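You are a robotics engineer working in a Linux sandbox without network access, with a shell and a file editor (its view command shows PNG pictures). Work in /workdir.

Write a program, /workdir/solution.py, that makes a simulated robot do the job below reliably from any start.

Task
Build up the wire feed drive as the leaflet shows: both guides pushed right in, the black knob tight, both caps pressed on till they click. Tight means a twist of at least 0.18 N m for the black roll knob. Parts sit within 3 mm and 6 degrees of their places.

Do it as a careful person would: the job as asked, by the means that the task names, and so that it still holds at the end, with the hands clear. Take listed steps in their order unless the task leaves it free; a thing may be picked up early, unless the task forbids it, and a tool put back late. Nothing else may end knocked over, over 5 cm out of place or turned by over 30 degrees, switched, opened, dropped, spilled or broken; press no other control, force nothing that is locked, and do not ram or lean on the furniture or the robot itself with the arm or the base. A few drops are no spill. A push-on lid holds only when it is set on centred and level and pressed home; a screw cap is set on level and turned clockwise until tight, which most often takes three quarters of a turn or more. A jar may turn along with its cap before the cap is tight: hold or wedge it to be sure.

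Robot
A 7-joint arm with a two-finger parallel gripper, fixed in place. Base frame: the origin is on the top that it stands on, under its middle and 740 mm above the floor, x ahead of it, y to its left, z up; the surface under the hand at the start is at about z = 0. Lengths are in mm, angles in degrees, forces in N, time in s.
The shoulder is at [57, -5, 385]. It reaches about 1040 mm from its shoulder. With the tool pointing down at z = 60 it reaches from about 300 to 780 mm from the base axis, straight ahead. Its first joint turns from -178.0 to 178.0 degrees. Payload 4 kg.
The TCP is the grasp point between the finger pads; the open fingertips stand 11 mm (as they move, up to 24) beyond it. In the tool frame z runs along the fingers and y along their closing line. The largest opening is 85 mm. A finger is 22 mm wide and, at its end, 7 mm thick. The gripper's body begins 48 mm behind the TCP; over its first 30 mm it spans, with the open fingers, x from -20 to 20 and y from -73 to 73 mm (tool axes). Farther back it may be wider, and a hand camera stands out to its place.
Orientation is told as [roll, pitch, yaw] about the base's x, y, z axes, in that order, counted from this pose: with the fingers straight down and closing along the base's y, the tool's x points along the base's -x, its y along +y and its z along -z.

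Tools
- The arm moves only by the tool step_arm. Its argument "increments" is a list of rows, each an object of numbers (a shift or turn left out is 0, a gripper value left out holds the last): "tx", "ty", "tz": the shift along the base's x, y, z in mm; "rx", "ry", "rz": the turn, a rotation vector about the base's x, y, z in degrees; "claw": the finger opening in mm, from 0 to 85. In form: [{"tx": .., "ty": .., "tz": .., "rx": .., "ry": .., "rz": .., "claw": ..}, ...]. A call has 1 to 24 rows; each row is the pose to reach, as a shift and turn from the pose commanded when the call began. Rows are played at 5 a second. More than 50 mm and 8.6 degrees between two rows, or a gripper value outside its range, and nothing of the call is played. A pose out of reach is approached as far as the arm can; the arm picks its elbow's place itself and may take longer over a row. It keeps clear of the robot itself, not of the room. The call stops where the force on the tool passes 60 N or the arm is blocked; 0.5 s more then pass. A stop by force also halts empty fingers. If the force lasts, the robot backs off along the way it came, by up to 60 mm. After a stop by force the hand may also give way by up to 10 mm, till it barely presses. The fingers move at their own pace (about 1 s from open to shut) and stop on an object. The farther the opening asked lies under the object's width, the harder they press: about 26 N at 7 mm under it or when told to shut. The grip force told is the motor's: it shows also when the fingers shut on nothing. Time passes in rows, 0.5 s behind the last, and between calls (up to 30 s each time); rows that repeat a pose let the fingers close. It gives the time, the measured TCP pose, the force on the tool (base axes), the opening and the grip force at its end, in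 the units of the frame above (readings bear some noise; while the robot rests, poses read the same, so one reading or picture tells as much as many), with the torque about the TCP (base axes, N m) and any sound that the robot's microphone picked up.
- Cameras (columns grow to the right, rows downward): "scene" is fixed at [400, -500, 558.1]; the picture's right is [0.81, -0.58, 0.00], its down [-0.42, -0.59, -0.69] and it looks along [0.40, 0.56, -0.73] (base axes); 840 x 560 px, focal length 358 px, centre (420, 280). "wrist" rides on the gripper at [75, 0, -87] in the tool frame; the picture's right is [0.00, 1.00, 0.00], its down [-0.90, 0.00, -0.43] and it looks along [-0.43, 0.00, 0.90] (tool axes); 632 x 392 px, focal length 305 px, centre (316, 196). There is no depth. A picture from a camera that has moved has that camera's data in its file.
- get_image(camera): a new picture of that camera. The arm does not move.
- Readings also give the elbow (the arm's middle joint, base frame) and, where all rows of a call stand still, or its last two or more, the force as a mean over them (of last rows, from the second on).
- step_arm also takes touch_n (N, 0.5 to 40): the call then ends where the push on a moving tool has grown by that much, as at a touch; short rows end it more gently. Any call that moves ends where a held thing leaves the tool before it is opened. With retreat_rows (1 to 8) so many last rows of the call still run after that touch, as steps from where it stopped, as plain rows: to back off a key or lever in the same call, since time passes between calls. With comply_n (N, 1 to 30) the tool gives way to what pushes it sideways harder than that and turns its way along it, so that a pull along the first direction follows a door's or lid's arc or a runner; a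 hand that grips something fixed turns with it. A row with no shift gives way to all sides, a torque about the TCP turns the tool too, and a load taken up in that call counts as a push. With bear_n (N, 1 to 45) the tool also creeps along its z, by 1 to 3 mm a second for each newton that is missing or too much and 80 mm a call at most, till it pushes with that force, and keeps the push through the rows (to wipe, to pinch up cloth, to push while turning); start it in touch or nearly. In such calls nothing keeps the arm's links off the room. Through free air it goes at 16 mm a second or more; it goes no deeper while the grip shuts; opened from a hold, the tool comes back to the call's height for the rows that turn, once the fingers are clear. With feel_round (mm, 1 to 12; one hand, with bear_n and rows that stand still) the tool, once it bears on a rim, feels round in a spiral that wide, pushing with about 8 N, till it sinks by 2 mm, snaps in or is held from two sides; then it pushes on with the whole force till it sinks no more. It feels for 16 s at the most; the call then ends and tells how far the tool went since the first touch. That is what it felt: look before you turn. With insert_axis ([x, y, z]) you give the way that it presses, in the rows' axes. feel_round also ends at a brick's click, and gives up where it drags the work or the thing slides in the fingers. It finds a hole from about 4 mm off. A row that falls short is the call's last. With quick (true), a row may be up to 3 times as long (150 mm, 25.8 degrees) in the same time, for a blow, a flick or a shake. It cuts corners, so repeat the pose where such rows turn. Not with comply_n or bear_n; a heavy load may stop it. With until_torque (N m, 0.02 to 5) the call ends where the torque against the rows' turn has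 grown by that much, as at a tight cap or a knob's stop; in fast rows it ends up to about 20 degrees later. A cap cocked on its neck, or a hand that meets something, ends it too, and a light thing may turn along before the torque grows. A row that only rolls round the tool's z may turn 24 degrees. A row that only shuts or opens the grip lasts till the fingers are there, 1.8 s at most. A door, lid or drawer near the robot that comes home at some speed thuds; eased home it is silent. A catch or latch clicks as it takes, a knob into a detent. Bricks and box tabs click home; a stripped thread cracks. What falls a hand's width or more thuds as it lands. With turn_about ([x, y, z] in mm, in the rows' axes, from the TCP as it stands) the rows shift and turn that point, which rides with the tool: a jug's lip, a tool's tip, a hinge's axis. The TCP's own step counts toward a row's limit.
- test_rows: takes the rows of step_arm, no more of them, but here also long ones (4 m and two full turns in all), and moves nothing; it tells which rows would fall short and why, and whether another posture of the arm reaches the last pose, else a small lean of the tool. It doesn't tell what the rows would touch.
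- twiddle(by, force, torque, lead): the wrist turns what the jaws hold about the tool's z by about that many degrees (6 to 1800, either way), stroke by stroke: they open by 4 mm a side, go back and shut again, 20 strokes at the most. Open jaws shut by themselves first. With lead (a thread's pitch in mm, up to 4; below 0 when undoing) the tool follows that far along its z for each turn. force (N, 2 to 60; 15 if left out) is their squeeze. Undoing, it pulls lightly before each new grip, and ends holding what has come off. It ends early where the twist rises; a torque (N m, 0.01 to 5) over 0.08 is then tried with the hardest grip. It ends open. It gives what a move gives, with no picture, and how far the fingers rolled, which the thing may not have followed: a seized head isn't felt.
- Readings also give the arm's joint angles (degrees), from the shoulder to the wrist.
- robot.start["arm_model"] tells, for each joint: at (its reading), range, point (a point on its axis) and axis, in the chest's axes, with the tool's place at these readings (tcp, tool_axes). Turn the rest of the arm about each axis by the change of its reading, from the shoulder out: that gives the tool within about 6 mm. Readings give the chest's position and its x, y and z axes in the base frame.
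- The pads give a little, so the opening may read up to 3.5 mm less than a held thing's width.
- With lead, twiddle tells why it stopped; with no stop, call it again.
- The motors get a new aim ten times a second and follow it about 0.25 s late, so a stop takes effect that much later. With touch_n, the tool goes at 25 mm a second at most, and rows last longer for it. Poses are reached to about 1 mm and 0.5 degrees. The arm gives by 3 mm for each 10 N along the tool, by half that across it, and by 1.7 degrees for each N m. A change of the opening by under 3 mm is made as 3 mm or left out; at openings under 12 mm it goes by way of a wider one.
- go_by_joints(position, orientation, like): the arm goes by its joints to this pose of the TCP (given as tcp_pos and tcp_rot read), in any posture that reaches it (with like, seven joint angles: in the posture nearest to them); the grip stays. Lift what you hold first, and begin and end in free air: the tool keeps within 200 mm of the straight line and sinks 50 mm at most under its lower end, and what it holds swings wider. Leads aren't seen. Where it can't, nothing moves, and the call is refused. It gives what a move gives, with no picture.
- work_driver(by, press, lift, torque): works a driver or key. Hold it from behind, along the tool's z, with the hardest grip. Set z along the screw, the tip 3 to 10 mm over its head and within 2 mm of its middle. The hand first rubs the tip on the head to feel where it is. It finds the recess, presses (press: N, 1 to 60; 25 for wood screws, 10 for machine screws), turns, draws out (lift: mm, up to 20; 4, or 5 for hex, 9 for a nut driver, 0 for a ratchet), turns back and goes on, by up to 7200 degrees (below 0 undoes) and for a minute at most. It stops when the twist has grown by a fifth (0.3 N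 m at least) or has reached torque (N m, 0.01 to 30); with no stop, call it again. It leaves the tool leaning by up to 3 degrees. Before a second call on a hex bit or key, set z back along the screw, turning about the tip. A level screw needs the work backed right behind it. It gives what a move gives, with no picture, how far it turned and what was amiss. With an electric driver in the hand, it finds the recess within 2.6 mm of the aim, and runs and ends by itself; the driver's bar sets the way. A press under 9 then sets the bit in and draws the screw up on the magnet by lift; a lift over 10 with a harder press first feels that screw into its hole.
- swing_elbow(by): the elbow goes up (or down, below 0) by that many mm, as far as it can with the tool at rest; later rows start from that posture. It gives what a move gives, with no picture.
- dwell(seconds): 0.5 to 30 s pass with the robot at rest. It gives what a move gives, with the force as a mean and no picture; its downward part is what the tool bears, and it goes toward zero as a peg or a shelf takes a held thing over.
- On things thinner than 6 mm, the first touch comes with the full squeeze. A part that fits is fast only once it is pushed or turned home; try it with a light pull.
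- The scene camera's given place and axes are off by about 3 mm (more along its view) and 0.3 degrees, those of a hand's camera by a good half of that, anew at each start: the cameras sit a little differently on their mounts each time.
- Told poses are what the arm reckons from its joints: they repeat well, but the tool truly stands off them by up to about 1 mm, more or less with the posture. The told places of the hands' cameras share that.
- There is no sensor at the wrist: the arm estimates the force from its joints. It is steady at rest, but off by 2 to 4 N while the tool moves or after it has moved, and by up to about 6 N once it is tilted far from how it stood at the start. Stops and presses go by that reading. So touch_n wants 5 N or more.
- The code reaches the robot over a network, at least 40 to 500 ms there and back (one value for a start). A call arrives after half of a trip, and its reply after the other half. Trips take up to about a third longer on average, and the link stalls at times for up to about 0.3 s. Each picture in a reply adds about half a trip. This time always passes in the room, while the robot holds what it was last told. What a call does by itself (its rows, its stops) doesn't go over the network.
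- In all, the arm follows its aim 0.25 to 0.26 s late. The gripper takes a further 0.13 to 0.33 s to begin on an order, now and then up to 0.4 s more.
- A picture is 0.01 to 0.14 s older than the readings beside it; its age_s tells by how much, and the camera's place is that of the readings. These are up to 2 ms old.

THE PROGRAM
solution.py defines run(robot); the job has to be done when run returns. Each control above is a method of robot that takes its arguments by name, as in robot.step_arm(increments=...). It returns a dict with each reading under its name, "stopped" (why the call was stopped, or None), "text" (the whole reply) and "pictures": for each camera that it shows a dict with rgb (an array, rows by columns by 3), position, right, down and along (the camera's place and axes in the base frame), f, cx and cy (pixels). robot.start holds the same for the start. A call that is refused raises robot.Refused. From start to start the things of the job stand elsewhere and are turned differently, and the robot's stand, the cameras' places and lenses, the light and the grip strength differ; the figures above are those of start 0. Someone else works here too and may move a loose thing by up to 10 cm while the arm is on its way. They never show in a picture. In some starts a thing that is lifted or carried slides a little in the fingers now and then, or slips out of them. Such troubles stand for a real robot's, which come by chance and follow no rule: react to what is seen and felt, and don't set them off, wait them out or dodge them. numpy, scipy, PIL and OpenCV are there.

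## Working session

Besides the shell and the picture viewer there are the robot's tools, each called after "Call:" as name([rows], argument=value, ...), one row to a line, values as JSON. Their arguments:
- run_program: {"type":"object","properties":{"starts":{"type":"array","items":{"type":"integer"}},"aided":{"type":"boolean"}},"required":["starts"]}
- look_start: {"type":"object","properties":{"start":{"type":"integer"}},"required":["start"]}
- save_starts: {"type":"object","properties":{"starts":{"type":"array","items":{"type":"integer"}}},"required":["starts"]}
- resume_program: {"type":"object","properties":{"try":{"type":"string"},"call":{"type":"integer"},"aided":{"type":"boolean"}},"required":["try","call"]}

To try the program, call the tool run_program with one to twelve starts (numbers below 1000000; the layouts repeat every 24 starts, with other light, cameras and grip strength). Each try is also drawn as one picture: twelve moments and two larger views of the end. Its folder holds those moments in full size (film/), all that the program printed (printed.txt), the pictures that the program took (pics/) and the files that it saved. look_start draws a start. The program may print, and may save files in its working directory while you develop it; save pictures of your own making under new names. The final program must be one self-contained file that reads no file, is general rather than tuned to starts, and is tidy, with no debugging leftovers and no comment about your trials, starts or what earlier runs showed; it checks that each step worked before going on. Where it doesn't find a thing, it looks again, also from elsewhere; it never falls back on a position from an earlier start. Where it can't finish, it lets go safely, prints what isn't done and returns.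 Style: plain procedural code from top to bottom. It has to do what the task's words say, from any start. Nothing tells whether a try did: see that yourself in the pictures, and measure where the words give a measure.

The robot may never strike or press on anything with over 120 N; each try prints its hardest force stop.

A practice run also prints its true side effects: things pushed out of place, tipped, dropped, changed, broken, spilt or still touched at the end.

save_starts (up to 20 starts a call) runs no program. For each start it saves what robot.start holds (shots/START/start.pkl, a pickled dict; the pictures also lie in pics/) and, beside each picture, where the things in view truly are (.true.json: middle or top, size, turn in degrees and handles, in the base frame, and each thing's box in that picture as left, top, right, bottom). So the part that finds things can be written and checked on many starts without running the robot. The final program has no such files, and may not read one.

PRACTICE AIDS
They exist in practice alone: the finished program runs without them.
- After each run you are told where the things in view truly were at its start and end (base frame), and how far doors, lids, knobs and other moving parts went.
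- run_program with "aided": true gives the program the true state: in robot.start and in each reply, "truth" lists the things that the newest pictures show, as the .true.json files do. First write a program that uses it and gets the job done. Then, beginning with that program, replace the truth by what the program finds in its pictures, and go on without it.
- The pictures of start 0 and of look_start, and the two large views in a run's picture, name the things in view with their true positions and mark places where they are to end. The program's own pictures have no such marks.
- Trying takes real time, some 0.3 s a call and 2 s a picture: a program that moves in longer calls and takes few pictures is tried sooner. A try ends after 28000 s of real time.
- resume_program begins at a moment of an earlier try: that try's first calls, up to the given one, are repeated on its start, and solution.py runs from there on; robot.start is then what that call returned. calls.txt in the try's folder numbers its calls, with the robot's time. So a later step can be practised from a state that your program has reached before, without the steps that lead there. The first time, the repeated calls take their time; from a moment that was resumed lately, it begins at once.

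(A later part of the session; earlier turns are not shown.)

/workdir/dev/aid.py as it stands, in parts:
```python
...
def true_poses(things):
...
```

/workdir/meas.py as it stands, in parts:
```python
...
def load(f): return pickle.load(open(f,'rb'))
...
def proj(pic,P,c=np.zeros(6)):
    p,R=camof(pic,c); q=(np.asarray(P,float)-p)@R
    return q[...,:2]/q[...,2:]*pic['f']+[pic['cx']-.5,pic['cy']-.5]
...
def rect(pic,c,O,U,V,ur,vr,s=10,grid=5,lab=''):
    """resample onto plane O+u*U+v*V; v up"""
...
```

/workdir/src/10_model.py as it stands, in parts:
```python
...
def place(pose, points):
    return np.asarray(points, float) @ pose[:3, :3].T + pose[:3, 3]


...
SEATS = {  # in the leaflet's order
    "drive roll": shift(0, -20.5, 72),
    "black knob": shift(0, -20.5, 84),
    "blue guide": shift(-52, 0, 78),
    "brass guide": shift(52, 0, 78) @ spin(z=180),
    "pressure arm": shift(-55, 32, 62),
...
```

```bash
cd /workdir && cat meas.py mont.py pk.py dev/x1.py dev/x4.py dev/plan_test.py; ls runs runs/015_start25
```

```text
import numpy as np, cv2, pickle
from scipy.spatial.transform import Rotation as Rot
from scipy.optimize import least_squares
from scipy import ndimage as ndi
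from PIL import Image, ImageDraw
def load(f): return pickle.load(open(f,'rb'))
def camof(pic,c=np.zeros(6)):
    R=np.array([pic['right'],pic['down'],pic['along']]).T
    U,_,V=np.linalg.svd(R);R=U@V
    return pic['position']+R@c[:3],R@Rot.from_rotvec(c[3:6],degrees=True).as_matrix()
def proj(pic,P,c=np.zeros(6)):
    p,R=camof(pic,c); q=(np.asarray(P,float)-p)@R
    return q[...,:2]/q[...,2:]*pic['f']+[pic['cx']-.5,pic['cy']-.5]
def bp(pic,uv,z,c=np.zeros(6)):
    p,R=camof(pic,c); uv=np.asarray(uv,float)
    d=np.concatenate([(uv-[pic['cx']-.5,pic['cy']-.5])/pic['f'],np.ones(uv.shape[:-1]+(1,))],-1)@R.T
    return p+d*((z-p[2])/d[...,2:])
def edge(img,pic,P,N,c,span=4):
    """offset px of strongest rising->falling edge along normal"""
    a=proj(pic,P,c); 
    T=np.cross(N,[0,0,1.]); t=proj(pic,P+.1*T,c)-a; t/=np.linalg.norm(t,axis=1)[:,None]
    n=np.stack([t[:,1],-t[:,0]],1); n*=np.sign(((proj(pic,P+.1*N,c)-a)*n).sum(1))[:,None]
    s=np.arange(-span,span+.01,.25)
    X=a[:,None]+n[:,None]*s[:,None]
    v=ndi.map_coordinates(img,[X[...,1],X[...,0]],order=1,mode='nearest')
    hi=v[:,:4].mean(1);lo=v[:,-4:].mean(1)
    f=np.clip((v-lo[:,None])/(hi-lo+1e-6)[:,None],0,1)
    off=f.sum(1)*.25-span-.125
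    return a+n*off[:,None],n,hi-lo
def Rz(a): return Rot.from_euler('z',a,degrees=True).as_matrix()
def rect(pic,c,O,U,V,ur,vr,s=10,grid=5,lab=''):
    """resample onto plane O+u*U+v*V; v up"""
    u=np.arange(ur[0],ur[1],1/s)+.5/s;v=np.arange(vr[1],vr[0],-1/s)-.5/s
    P=np.asarray(O,float)+u[None,:,None]*np.asarray(U,float)+v[:,None,None]*np.asarray(V,float)
    q=proj(pic,P,c).astype(np.float32)
    im=Image.fromarray(cv2.remap(pic['rgb'],q[...,0],q[...,1],cv2.INTER_CUBIC)); d=ImageDraw.Draw(im,'RGBA')
    if grid:
        for g in range(int(np.ceil(ur[0]/grid))*grid,int(ur[1])+1,grid):
            x=(g-ur[0])*s; d.line([(x,0),(x,im.height)],fill=(0,255,255,70 if g else 150)); d.text((x+2,0),str(g),fill=(255,0,255))
        for g in range(int(np.ceil(vr[0]/grid))*grid,int(vr[1])+1,grid):
            y=(vr[1]-g)*s; d.line([(0,y),(im.width,y)],fill=(0,255,255,70)); d.text((0,y-10),str(g),fill=(255,0,255))
    d.text((im.width-60,im.height-12),lab,fill=(255,255,0))
    return im
def side(pic,c,P,ur,vr,s=10,lab=''):
    p,_=camof(pic,c); d=np.r_[(np.asarray(P[:2])-p[:2]),0]; e=np.degrees(np.arctan2(p[2]-np.mean(vr),np.linalg.norm(d))); d/=np.linalg.norm(d)
    return rect(pic,c,[P[0],P[1],0],np.cross(d,[0,0,1]),[0,0,1],ur,vr,s,lab=lab+' e%d'%e)
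def sheet(ims,cols,out):
    w=max(i.width for i in ims)+4;h=max(i.height for i in ims)+4
    M=Image.new('RGB',(w*cols,h*((len(ims)+cols-1)//cols)))
    for k,i in enumerate(ims): M.paste(i,((k%cols)*w,(k//cols)*h))
    M.save(out)
np.set_printoptions(suppress=True,linewidth=160)
def axisfit(pics,c,P,r,z0,z1,span=2.5,verbose=True):
    P=np.array(P[:2],float)
    for it in range(3):
        A=[];b=[];w=[]
        for k,pic in enumerate(pics):
            p,_=camof(pic,c); d=np.r_[P-p[:2],0]; 
            if np.linalg.norm(d)<.55*(p[2]-z0): continue
            d/=np.linalg.norm(d);U=np.cross(d,[0,0,1])
            u=np.arange(-r-span-1,r+span+1,.05);z=np.linspace(z0,z1,15)
            q=proj(pic,np.r_[P,0]+u[None,:,None]*U+z[:,None,None]*np.array([0,0,1.]),c).astype(np.float32)
            if q[...,1].max()>300 or q.min()<0 or q[...,0].max()>630: continue
            v=np.sqrt(cv2.remap(pic['rgb'].astype(np.float32),q[...,0],q[...,1],cv2.INTER_CUBIC).clip(0))
            g=np.linalg.norm(ndi.gaussian_filter1d(v,5,axis=1,order=1),axis=2).mean(0)
            # best pair with width 2r
            n=int(round(2*r/.05)); sc=np.sqrt(g[:-n]*g[n:]); j=np.argmax(sc)
            jl=j-8+np.argmax(g[max(j-8,0):j+9]) if j>=8 else j; jr=j+n-8+np.argmax(g[j+n-8:j+n+9])
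            A.append(U[:2]);b.append((u[jl]+u[jr])/2);w.append(u[jr]-u[jl])
        A=np.array(A);b=np.array(b)
        s=least_squares(lambda x:A@x-b,[0,0],loss='cauchy',f_scale=.2);P+=s.x
    if verbose: print('res',s.fun.round(2),'width',np.median(w).round(2))
    return P
def sq(cx,cy,z,yaw,a,b):
    s=np.linspace(-.8,.8,9);P=[];N=[]
    for sg in (1,-1):
        P+=[(sg*a,t*b) for t in s];N+=[(sg,0)]*9
        P+=[(t*a,sg*b) for t in s];N+=[(0,sg)]*9
    R=Rz(yaw)
    return np.c_[np.array(P),np.zeros(36)]@R.T+[cx,cy,z],np.c_[np.array(N),np.zeros(36)]@R.T
def calib(pics,h):
    x=np.r_[h[0],h[1],89.8,h[2],0.2,np.zeros(6)]
    def lab(y,k):
        o=Rz(y[3])@[80*k-40,0,0]; return sq(y[0]+o[0],y[1]+o[1],y[2],y[3],9+y[4],7+y[4])
    for span in (12,8,5,3,3):
        obs=[]
        for i,p in enumerate(pics):
            for k in (0,1):
                P,N=lab(x,k); f=p['rgb'].astype(float)
                q,n,st=edge(f[...,2] if k==0 else f[...,0],p,P,N,x[5:],span); obs.append((i,k,q,n,st>60))
        def r(y): return np.concatenate([(((proj(pics[i],lab(y,k)[0],y[5:])-q)*n).sum(1))*ok for i,k,q,n,ok in obs]+[y[5:8]/2,y[8:]/.2])
        s=least_squares(r,x,loss='soft_l1',f_scale=.3);x=s.x
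    print(x.round(2),s.fun.std()); return x
import sys
from PIL import Image
def mont(files,cols,out,scale=1.0):
    ims=[Image.open(f).convert('RGB') for f in files]
    ims=[i.resize((int(i.width*scale),int(i.height*scale)),Image.LANCZOS) for i in ims]
    w=max(i.width for i in ims);h=max(i.height for i in ims)
    rows=(len(ims)+cols-1)//cols
    M=Image.new('RGB',(w*cols,h*rows))
    for k,i in enumerate(ims): M.paste(i,((k%cols)*w,(k//cols)*h))
    M.save(out)
if __name__=='__main__':
    mont(sys.argv[4:],int(sys.argv[1]),sys.argv[3],float(sys.argv[2]))
import sys,pickle,numpy as np
from PIL import Image
def load(f): return pickle.load(open(f,'rb'))
if __name__=='__main__':
    cols=int(sys.argv[1]);sc=float(sys.argv[2]);out=sys.argv[3]
    ims=[Image.fromarray(load(f)['pic']['rgb']) for f in sys.argv[4:]]
    ims=[i.resize((int(i.width*sc),int(i.height*sc)),Image.LANCZOS) for i in ims]
    w,h=ims[0].size
    M=Image.new('RGB',(w*cols,h*((len(ims)+cols-1)//cols)))
    for k,i in enumerate(ims): M.paste(i,((k%cols)*w,(k//cols)*h))
    M.save(out)
def hand(pose,yaw,tip,w,x=0,y=0):
    return pose@shift(x,y,tip+fingertip(w))@spin(z=yaw)@DOWN
GR={'drive roll':(40,1.5),'black knob':(30,10),'red cap':(22,4),'yellow cap':(18,4),'pressure roller':(30,4),'pressure arm':(22,12),'tensioner':(6,5),'blue guide':(15,-5),'brass guide':(15,-5)}
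def pick(name,yaws,x=0,y=0,gap=14):
    w,tip=GR[name]; P=job.parts[name]
    best=None
    for yaw in yaws:
        T=hand(P,yaw,tip,w,x,y); H=shift(z=55)@T
        c=clearance(place(T,hand_points(w+gap)),name)
        if posture(H,T) is not None and (best is None or min(c,15)>best[0]): best=(min(c,15),T,H,yaw)
    c,T,H,yaw=best; print('PICK',name,'clear',round(c,1),'yaw',yaw)
    set_claw(85); travel(H,T); snap(name.split()[-1]+name[0]+'_hover')
    set_claw(w+gap); move(shift(z=15)@T); move(T,touch_n=8); brief('down')
    set_claw(0); brief('shut')
    job.held=name; job.in_hand=inv(T)@P
    move(shift(z=100)@T); brief('lifted'); snap(name.split()[-1]+name[0]+'_lift')
def down_to(S,rise):
    T=job.housing@S@inv(job.in_hand)
    print('seat clearance',clearance(place(T,hand_points(GR[job.held][0])),job.held).round(1),clearance(place(T,hand_points(GR[job.held][0]+6)),job.held).round(1))
    travel(shift(z=rise+25)@T,T); snap(job.held.split()[-1]+job.held[0]+'_over')
    move(shift(z=rise)@T); brief('hover')
    e=T[:3,3]-job.tool[:3,3]; print('err',e[:2].round(2),turn_between(job.tool,T).round(2))
    move(shift(e[0],e[1],-2)@T,step=3,touch_n=8); brief('touch'); left=job.tool[2,3]-T[2,3]; print('LEFT',round(left,1))
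    return T,left
def feel(T,n=15):
    r=move(job.aim,bear_n=n,feel_round=3,rest=2); brief('feel'); print('LEFT',round(job.tool[2,3]-T[2,3],1))
def leave(name,gap=6):
    set_claw(GR[name][0]+gap); job.held=None; job.parts[name]=job.housing@SEATS[name]
    move(shift(z=60)@job.aim); r=snap(name.split()[-1]+name[0]+'_left')
    for t in r['truth']:
        if SHORT.get(t['name'])==name: print('TRUE',place(inv(job.housing),t['centre']).round(1),t['yaw']-round(heading(job.housing)),t['tilt'])
def setup(robot):
    begin(robot)
    job.parts=true_poses(robot.start['truth']); print(list(job.parts))
    b,c=job.parts['blue guide'],job.parts['brass guide']
    H=spin(z=heading(b)); H[:3,3]=(b[:3,3]+c[:3,3])/2; H=H@shift(-206,20,0); H[2,3]=0; job.housing=H
    move(shift(z=350-job.tool[2,3])@job.tool)
    pics=[]
    for yaw,z in ((180,190),(0,140),(90,150),(270,190)):
        T=H@shift(0,0,z)@spin(z=yaw)@DOWN@shift(-30,0,0)
        travel(T); brief('cal'); pics.append(snap('cal%d'%yaw)['pictures']['wrist'])
    x=calib(pics,(H[0,3],H[1,3],heading(H))); job.housing=shift(x[0],x[1],0)@spin(z=x[3]); np.save('cal.npy',x)
def press(way,force):
    """push along way, relieving side forces"""
    level=job.tool.copy(); rest=np.array(job.reply['force'])
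    for k in range(16):
        F=np.array(job.reply['force'])-rest; push=-F@way; side=F+push*way
        if push>force: break
        more=min(5,(force+3-push)/2)
        aim=shift(*(way*more+side/2.5))@job.aim
        aim[:3,:3]=(spin(*turn_between(job.tool,level))@aim)[:3,:3]
        r=move(aim,step=2); job.aim=aim if not r['stopped'] else job.tool
        brief(' press'); 
        if r['stopped']: break
    back=job.tool.copy(); back[:3,:3]=level[:3,:3]
    move(shift(*(-way*1))@back); brief(' relaxed')
def guide(n):
    pick(n,[180],x=-14,gap=10)
    S=job.housing@SEATS[n]@shift(z=-.5)
    T=S@inv(job.in_hand); ax=S[:3,0]
    back=lambda d: shift(*(-d*ax))@T
    travel(shift(z=45)@back(42),T); move(back(42)); brief('front')
    move(back(20),step=3,touch_n=8); brief('in'); print('LEFT',((T[:3,3]-job.tool[:3,3])@ax).round(1)); true_of(n)
    if n=='brass guide':
        press(ax,40); true_of(n); leave(n,4)
    else:
        move(back(12),step=2,touch_n=18); brief('in'); print('LEFT',((T[:3,3]-job.tool[:3,3])@ax).round(1)); true_of(n)
        leave(n,4); set_claw(0)
        P=S@shift(-24-11-36,0,24.2-5)@spin(z=180)@DOWN
        move(shift(z=40)@P); move(P); move(shift(*ax*38)@P,step=3,touch_n=6); brief('touch'); press(ax,45); move(shift(*-ax*5)@job.aim); move(shift(z=50)@job.aim); true_of(n)
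def cap(n,yaw,off):
    pick(n,range(0,360,30))
    T,left=down_to(shift(*off,0)@seat_for(n,yaw),15); true_of(n)
    if left>4: feel(T,10); true_of(n)
    leave(n,4); set_claw(0)
    P=job.housing@SEATS[n]@shift(z=16+24.2)@spin(z=yaw)@DOWN
    move(shift(z=12)@P); move(shift(z=-3)@P,step=2,touch_n=6); brief('touch'); press(np.array([0,0,-1.]),45); true_of(n); move(shift(z=50)@job.aim); true_of(n)
def run(robot):
    begin(robot); job.housing=H=shift(345.58,369.58,0)@spin(z=-90.26); job.parts=true_poses(robot.start['truth'])
    move(shift(z=350-job.tool[2,3])@job.tool); set_claw(0)
    for x,y,z in ((-40,0,90),(-55,32,97),(0,-20.5,97),(72,-32,103),(-20,-40,62),(-20,-100,0)):
        T=H@shift(x,y,z+24.2)@spin(z=90)@DOWN
        travel(shift(z=40)@T); move(shift(z=6)@T); move(shift(z=-6)@T,step=2,touch_n=6); print('TOP',x,y,round(job.tool[2,3]-24.2,1)); move(shift(z=40)@T)
    n='drive roll'; pick(n,[0,180])
    T,left=down_to(shift(1.5,0,0)@seat_for(n,0),28)
    if left>2: feel(T)
    leave(n)
    guide('blue guide'); guide('brass guide')
    n='pressure arm'; pick(n,[90])
    T,left=down_to(shift(0,1.5,0)@SEATS[n],37)
    if left>2: feel(T)
    leave(n)
    cap('red cap',90,(0,1.5))
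    n='pressure roller'; pick(n,range(0,360,30),x=0)
    T,left=down_to(shift(0,-1.5,0)@seat_for(n,90),26)
    if left>2: feel(T)
    leave(n,3)
    cap('yellow cap',90,(1.5,0))
    n='tensioner'; pick(n,[180],x=30,gap=16)
    T,left=down_to(SEATS[n],23)
    if left>2: feel(T)
    leave(n,10)
    travel(job.housing@shift(0,0,160)@spin(z=90)@DOWN); snap('end')
import pickle,json,time,types
for i in range(24):
    st=pickle.load(open(f'shots/{i}/start.pkl','rb')); begin(types.SimpleNamespace(start=st))
    th=sum((json.load(open(f'shots/{i}/pics/000_{f}.true.json'))['things'] for f in ('scene','wrist')),[])
    job.parts=true_poses(th); job.housing=H=true_housing(job.parts); job.leaflets=true_leaflets({t['name']:t for t in th}.values())
    out=[]; t0=time.time()
    for n in SEATS:
        g=choose_grip(n)
        if g is None: out.append(n+' NONE')
        elif not g.fits or g.room<4:
            tilt=np.degrees(np.arccos(-g.pose[2,2]))
            out.append(f"{n} fits={g.fits} w{g.width} tilt{tilt:.0f} room{g.room:.1f} gap{(g.opening-g.width)/2}")
        job.parts[n]=H@SEATS[n]
        turns=SEAT_TURNS[n][0]
        x,y,tip,w,_=HANDLES[n][0]
        ok=[t for t in turns if posture(*[H@SEATS[n]@shift(x,y,tip+24+z)@spin(z=t)@DOWN for z in (60,0)]) is not None]
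        if turns[0] not in ok: out.append(f'SEAT {n} {ok}')
    print(i,'%.1fs'%(time.time()-t0),[ (inv(H)@l)[:2,3].round().tolist()+[round(heading(inv(H)@l))] for l in job.leaflets],out)
runs:
003_start5
004_start1
005_start1
006_start1
007_start1
008_start0
009_start0
010_start4
011_start4
012_start4
013_start28
014_start24
014_start26
014_start29
014_start31
015_start25
015_start26
015_start27
015_start30
015_start32
015_start34
015_start37
015_start38

runs/015_start25:
cal0.pkl
cal1.pkl
cal2.pkl
cal3.pkl
calls.txt
film
film.png
hover0.pkl
hover1.pkl
hover2.pkl
hover3.pkl
hover4.pkl
hover5.pkl
hover6.pkl
hover7.pkl
hover8.pkl
pics
printed.txt
solution.py
survey0.pkl
survey1.pkl
survey2.pkl
survey3.pkl
sweep-10.pkl
sweep-45.pkl
```

View /workdir/start0/pics/000_scene.png

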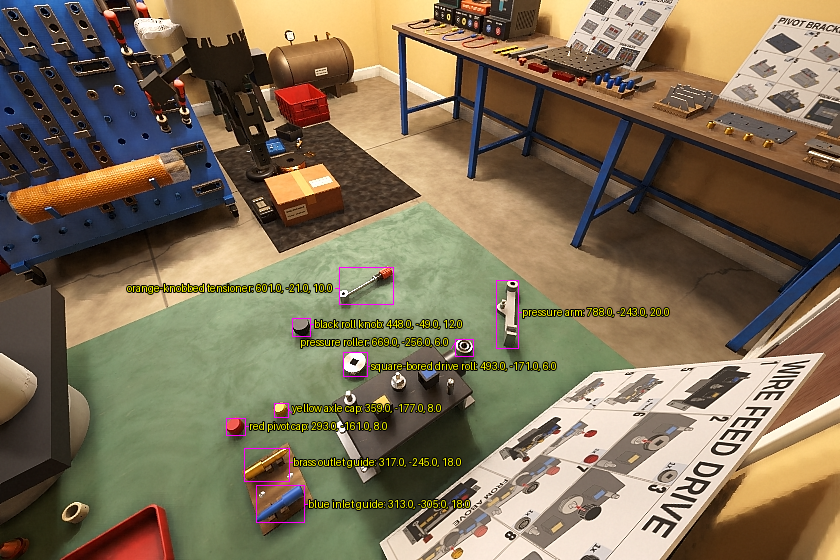

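```bash
cd /workdir && python pk.py 3 0.9 v/a.png runs/015_start25/sweep*.pkl runs/015_start25/survey*.pkl && python pk.py 3 0.9 v/b.png runs/015_start25/hover*.pkl
```

```text
(no output)
```

View /workdir/v/a.png

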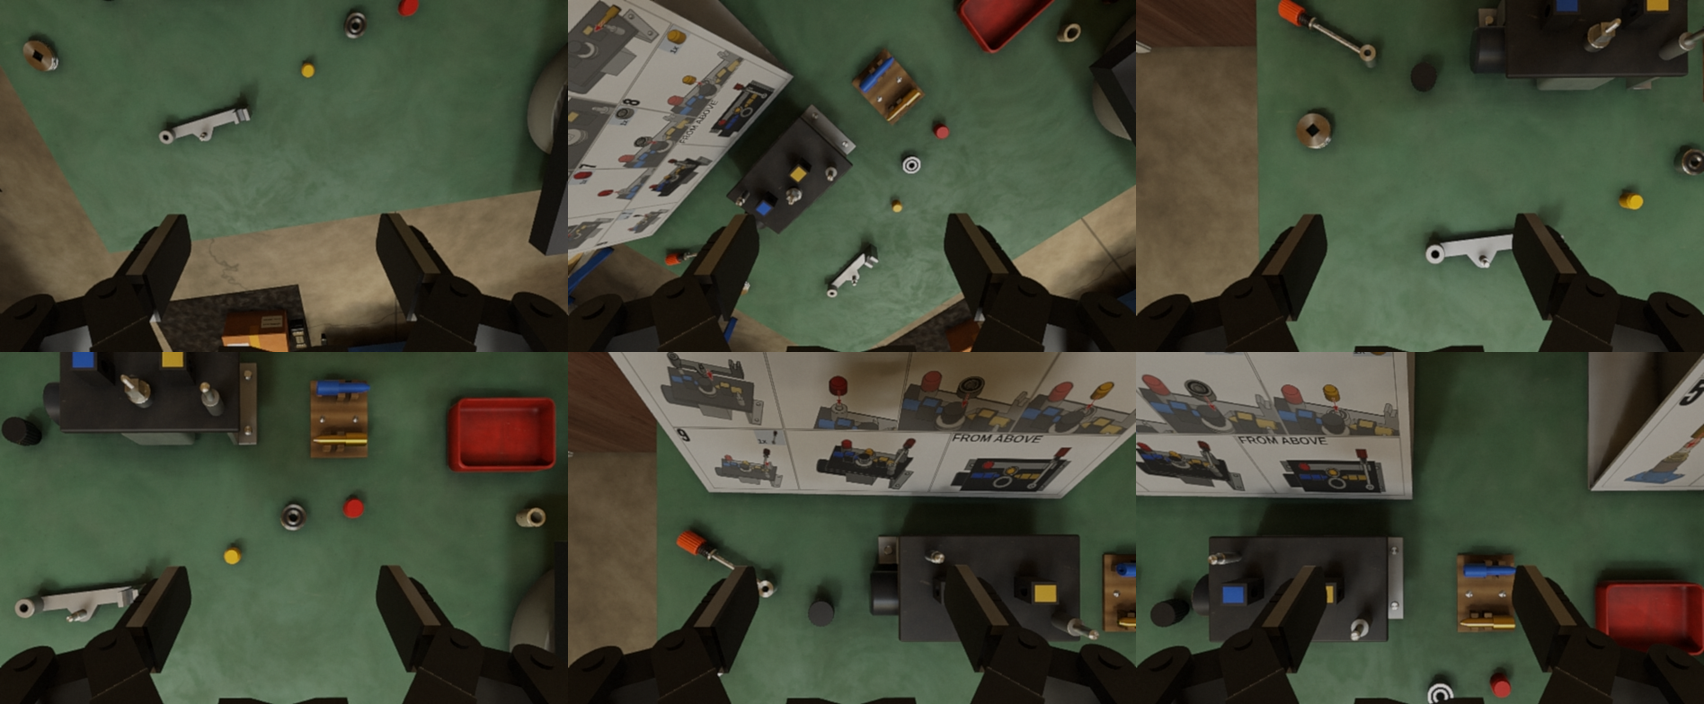

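View /workdir/v/b.png

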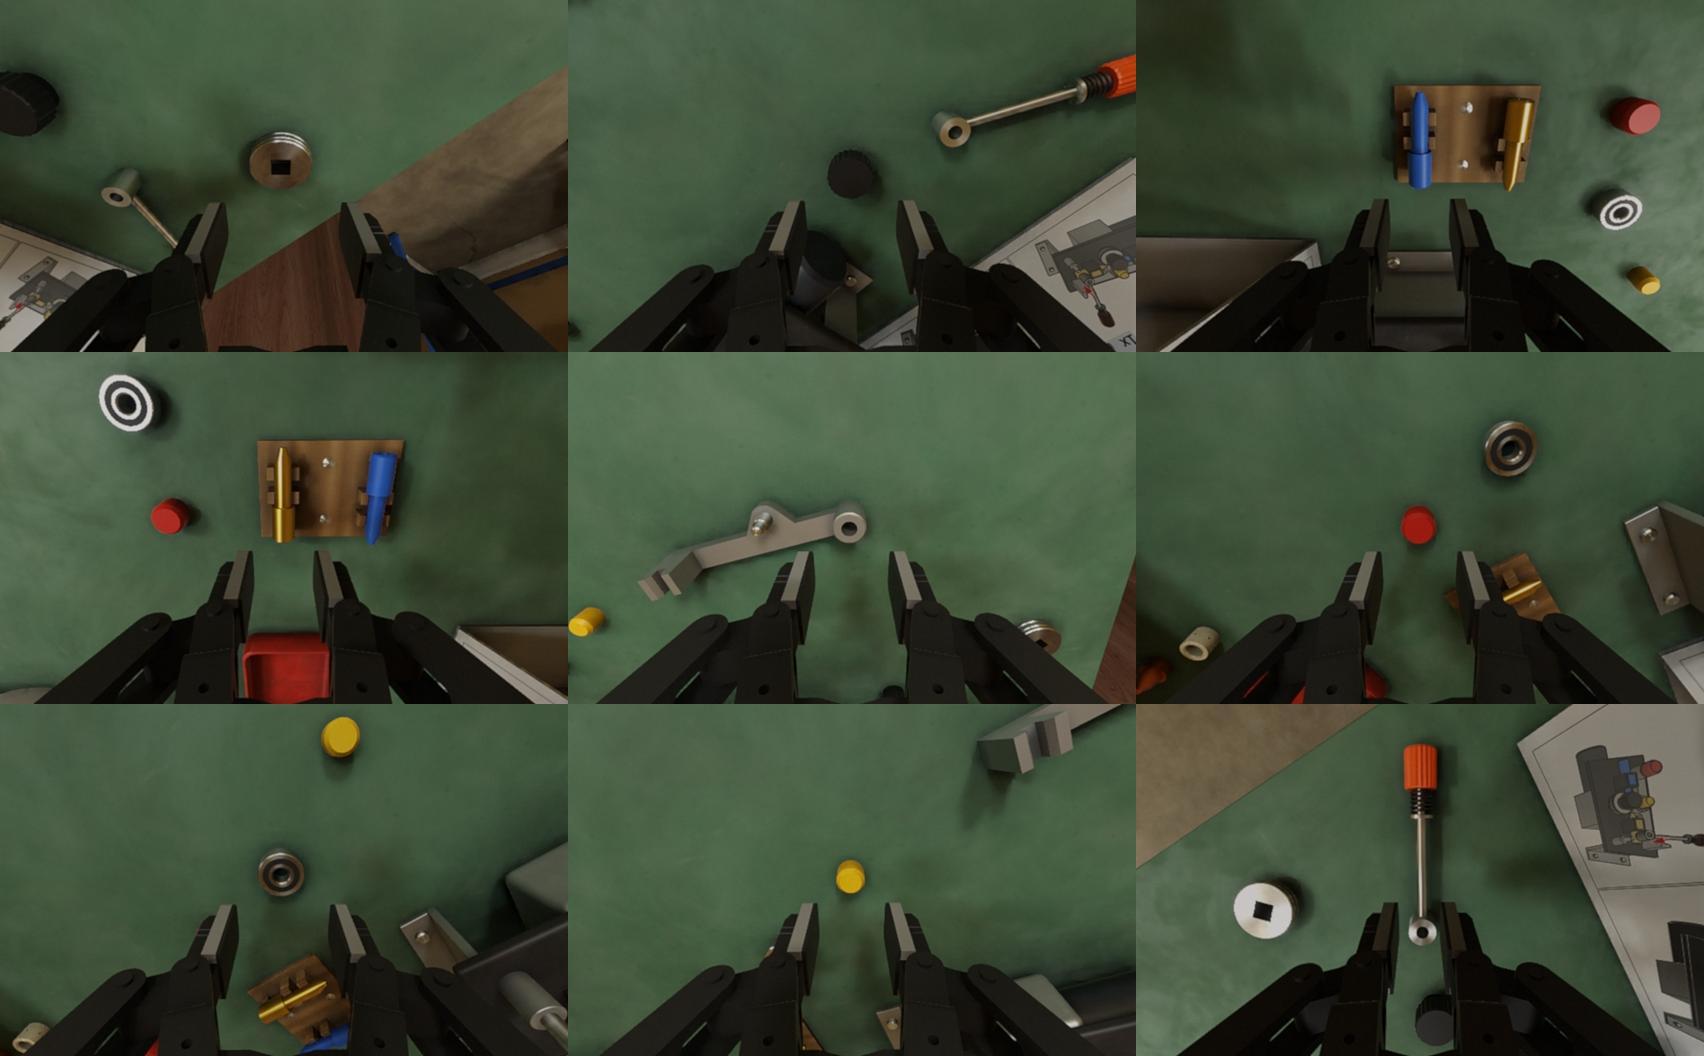

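```bash
cd /workdir && cat > dev/ds.py <<'EOF'
import pickle,glob,sys,time,types,os
from PIL import Image
def ld(f): return pickle.load(open(f,'rb'))
DS=sorted(glob.glob('runs/014_start2[49]')+glob.glob('runs/014_start31')+glob.glob('runs/015_start*')+glob.glob('runs/016_start*'))
def tile(ims,cols,out):
    h=max(i.shape[0] for i in ims)+2;w=max(i.shape[1] for i in ims)+2
    M=np.zeros((h*((len(ims)+cols-1)//cols),w*cols,3),np.uint8)
    for k,i in enumerate(ims):
        if i.ndim==2: i=np.dstack([np.clip(i*255,0,255)]*3)
        M[(k//cols)*h:(k//cols)*h+i.shape[0],(k%cols)*w:(k%cols)*w+i.shape[1]]=i
    Image.fromarray(M).save(out)
EOF
cat > dev/t1.py <<'EOF'
import meas
ims=[]
for n,z in (('drive roll',12),('pressure roller',12),('black knob',24),('red cap',16),('yellow cap',16),('tensioner',20),('pressure arm',24)):
    row=[]
    for d in DS:
        for f in sorted(glob.glob(d+'/s*.pkl'))+[d+'/hover%d.pkl'%list(SEATS).index(n)]:
            if not os.path.exists(f): continue
            s=ld(f); P=true_poses(s['truth']).get(n)
            if P is None: continue
            uv=meas.proj(s['pic'],place(P,[0,0,z]))
            if not(10<uv[0]<620 and 10<uv[1]<230): continue
            row.append(np.array(meas.rect(s['pic'],np.zeros(6),place(P,[0,0,z]),P[:3,0],P[:3,1],(-28,28),(-28,28),s=1.6,grid=0)))
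    print(n,len(row)); row=row[:36]; ims+=row+[row[0]*0]*(36-len(row))
tile(ims,18,'v/a.png')
EOF
cat src/10_model.py src/20_motion.py src/40_plan.py dev/aid.py dev/ds.py dev/t1.py > t.py && python t.py; ls runs/011_start4 runs/013_start28 runs/010_start4
```

```text
drive roll 32
pressure roller 35
black knob 30
red cap 37
yellow cap 36
tensioner 28
pressure arm 22
runs/010_start4:
cal.npy
cal0.pkl
cal180.pkl
cal270.pkl
cal90.pkl
calls.txt
film
film.png
knobb_hover.pkl
knobb_left.pkl
knobb_lift.pkl
knobb_over.pkl
pics
printed.txt
rolld_hover.pkl
rolld_left.pkl
rolld_lift.pkl
rolld_over.pkl
solution.py

runs/011_start4:
armp_hover.pkl
armp_left.pkl
armp_lift.pkl
armp_over.pkl
blue_front.pkl
blue_over.pkl
bras_front.pkl
bras_over.pkl
cal.npy
cal0.pkl
cal180.pkl
cal270.pkl
cal90.pkl
calls.txt
capr_hover.pkl
capr_left.pkl
capr_lift.pkl
capr_over.pkl
capy_hover.pkl
capy_left.pkl
capy_lift.pkl
capy_over.pkl
film
film.png
guideb_hover.pkl
guideb_left.pkl
guideb_lift.pkl
pics
printed.txt
rolld_hover.pkl
rolld_left.pkl
rolld_lift.pkl
rolld_over.pkl
rollerp_hover.pkl
rollerp_left.pkl
rollerp_lift.pkl
rollerp_over.pkl
solution.py
t104.pkl
t109.pkl
t143.pkl
t149.pkl
t247.pkl
t252.pkl
t324.pkl
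t328.pkl

runs/013_start28:
armp_hover.pkl
armp_left.pkl
armp_lift.pkl
armp_over.pkl
calls.txt
capr_hover.pkl
capr_left.pkl
capr_lift.pkl
capr_over.pkl
capy_hover.pkl
capy_left.pkl
capy_lift.pkl
capy_over.pkl
film
film.png
guideb_hover.pkl
guideb_left.pkl
guideb_lift.pkl
pics
printed.txt
rolld_hover.pkl
rolld_left.pkl
rolld_lift.pkl
rolld_over.pkl
rollerp_hover.pkl
rollerp_left.pkl
rollerp_lift.pkl
rollerp_over.pkl
solution.py
t125.pkl
t128.pkl
t163.pkl
t196.pkl
t219.pkl
t327.pkl
t338.pkl
t359.pkl
t361.pkl
t423.pkl
t428.pkl
t449.pkl
t450.pkl
```

View /workdir/v/a.png

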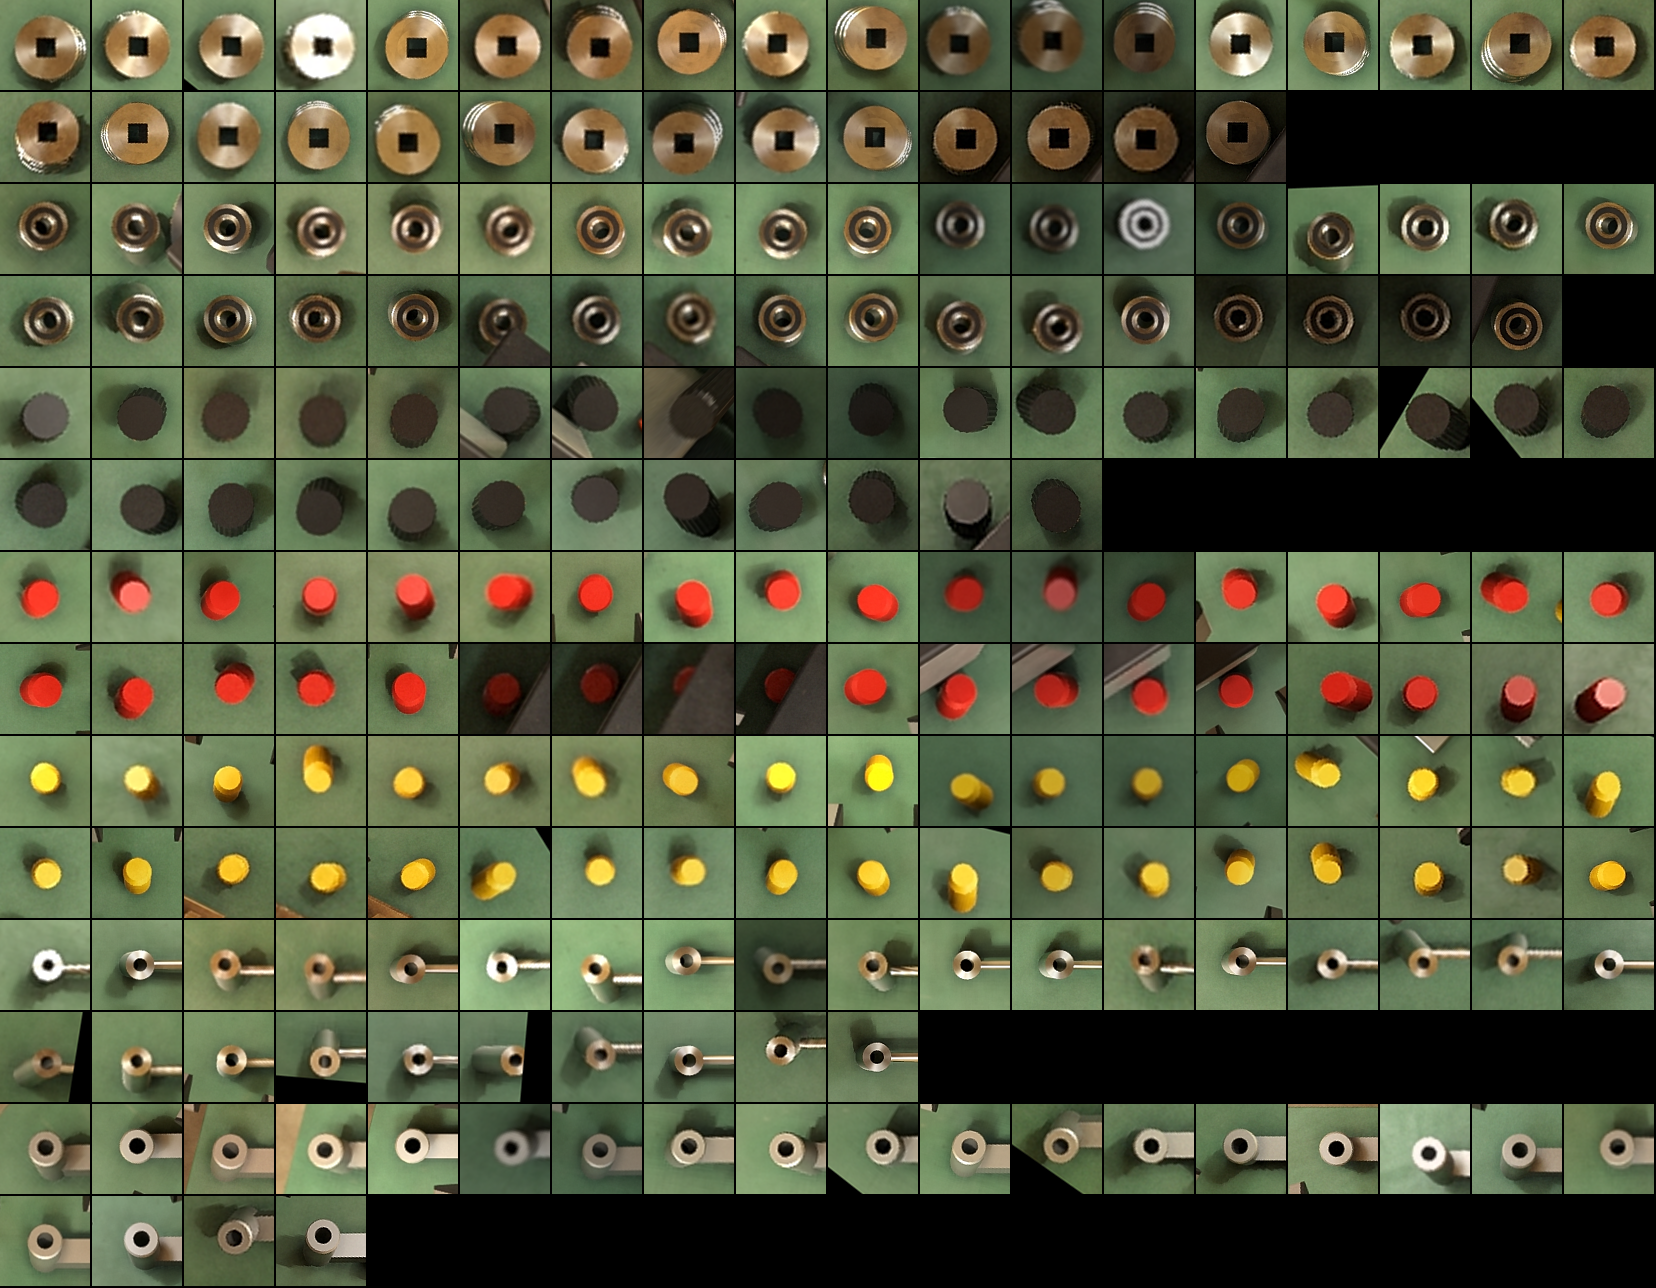

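```bash
cd /workdir && R=runs/013_start28; python pk.py 3 0.95 v/a.png $R/rolld_lift.pkl $R/rolld_over.pkl $R/rolld_left.pkl runs/010_start4/knobb_lift.pkl runs/010_start4/knobb_over.pkl runs/010_start4/knobb_left.pkl $R/armp_lift.pkl $R/armp_over.pkl $R/armp_left.pkl;  python pk.py 3 0.95 v/b.png $R/guideb_lift.pkl runs/011_start4/blue_front.pkl $R/guideb_left.pkl $R/rollerp_lift.pkl $R/rollerp_over.pkl $R/rollerp_left.pkl $R/capr_over.pkl $R/capy_over.pkl $R/capy_left.pkl
```

```text
(no output)
```

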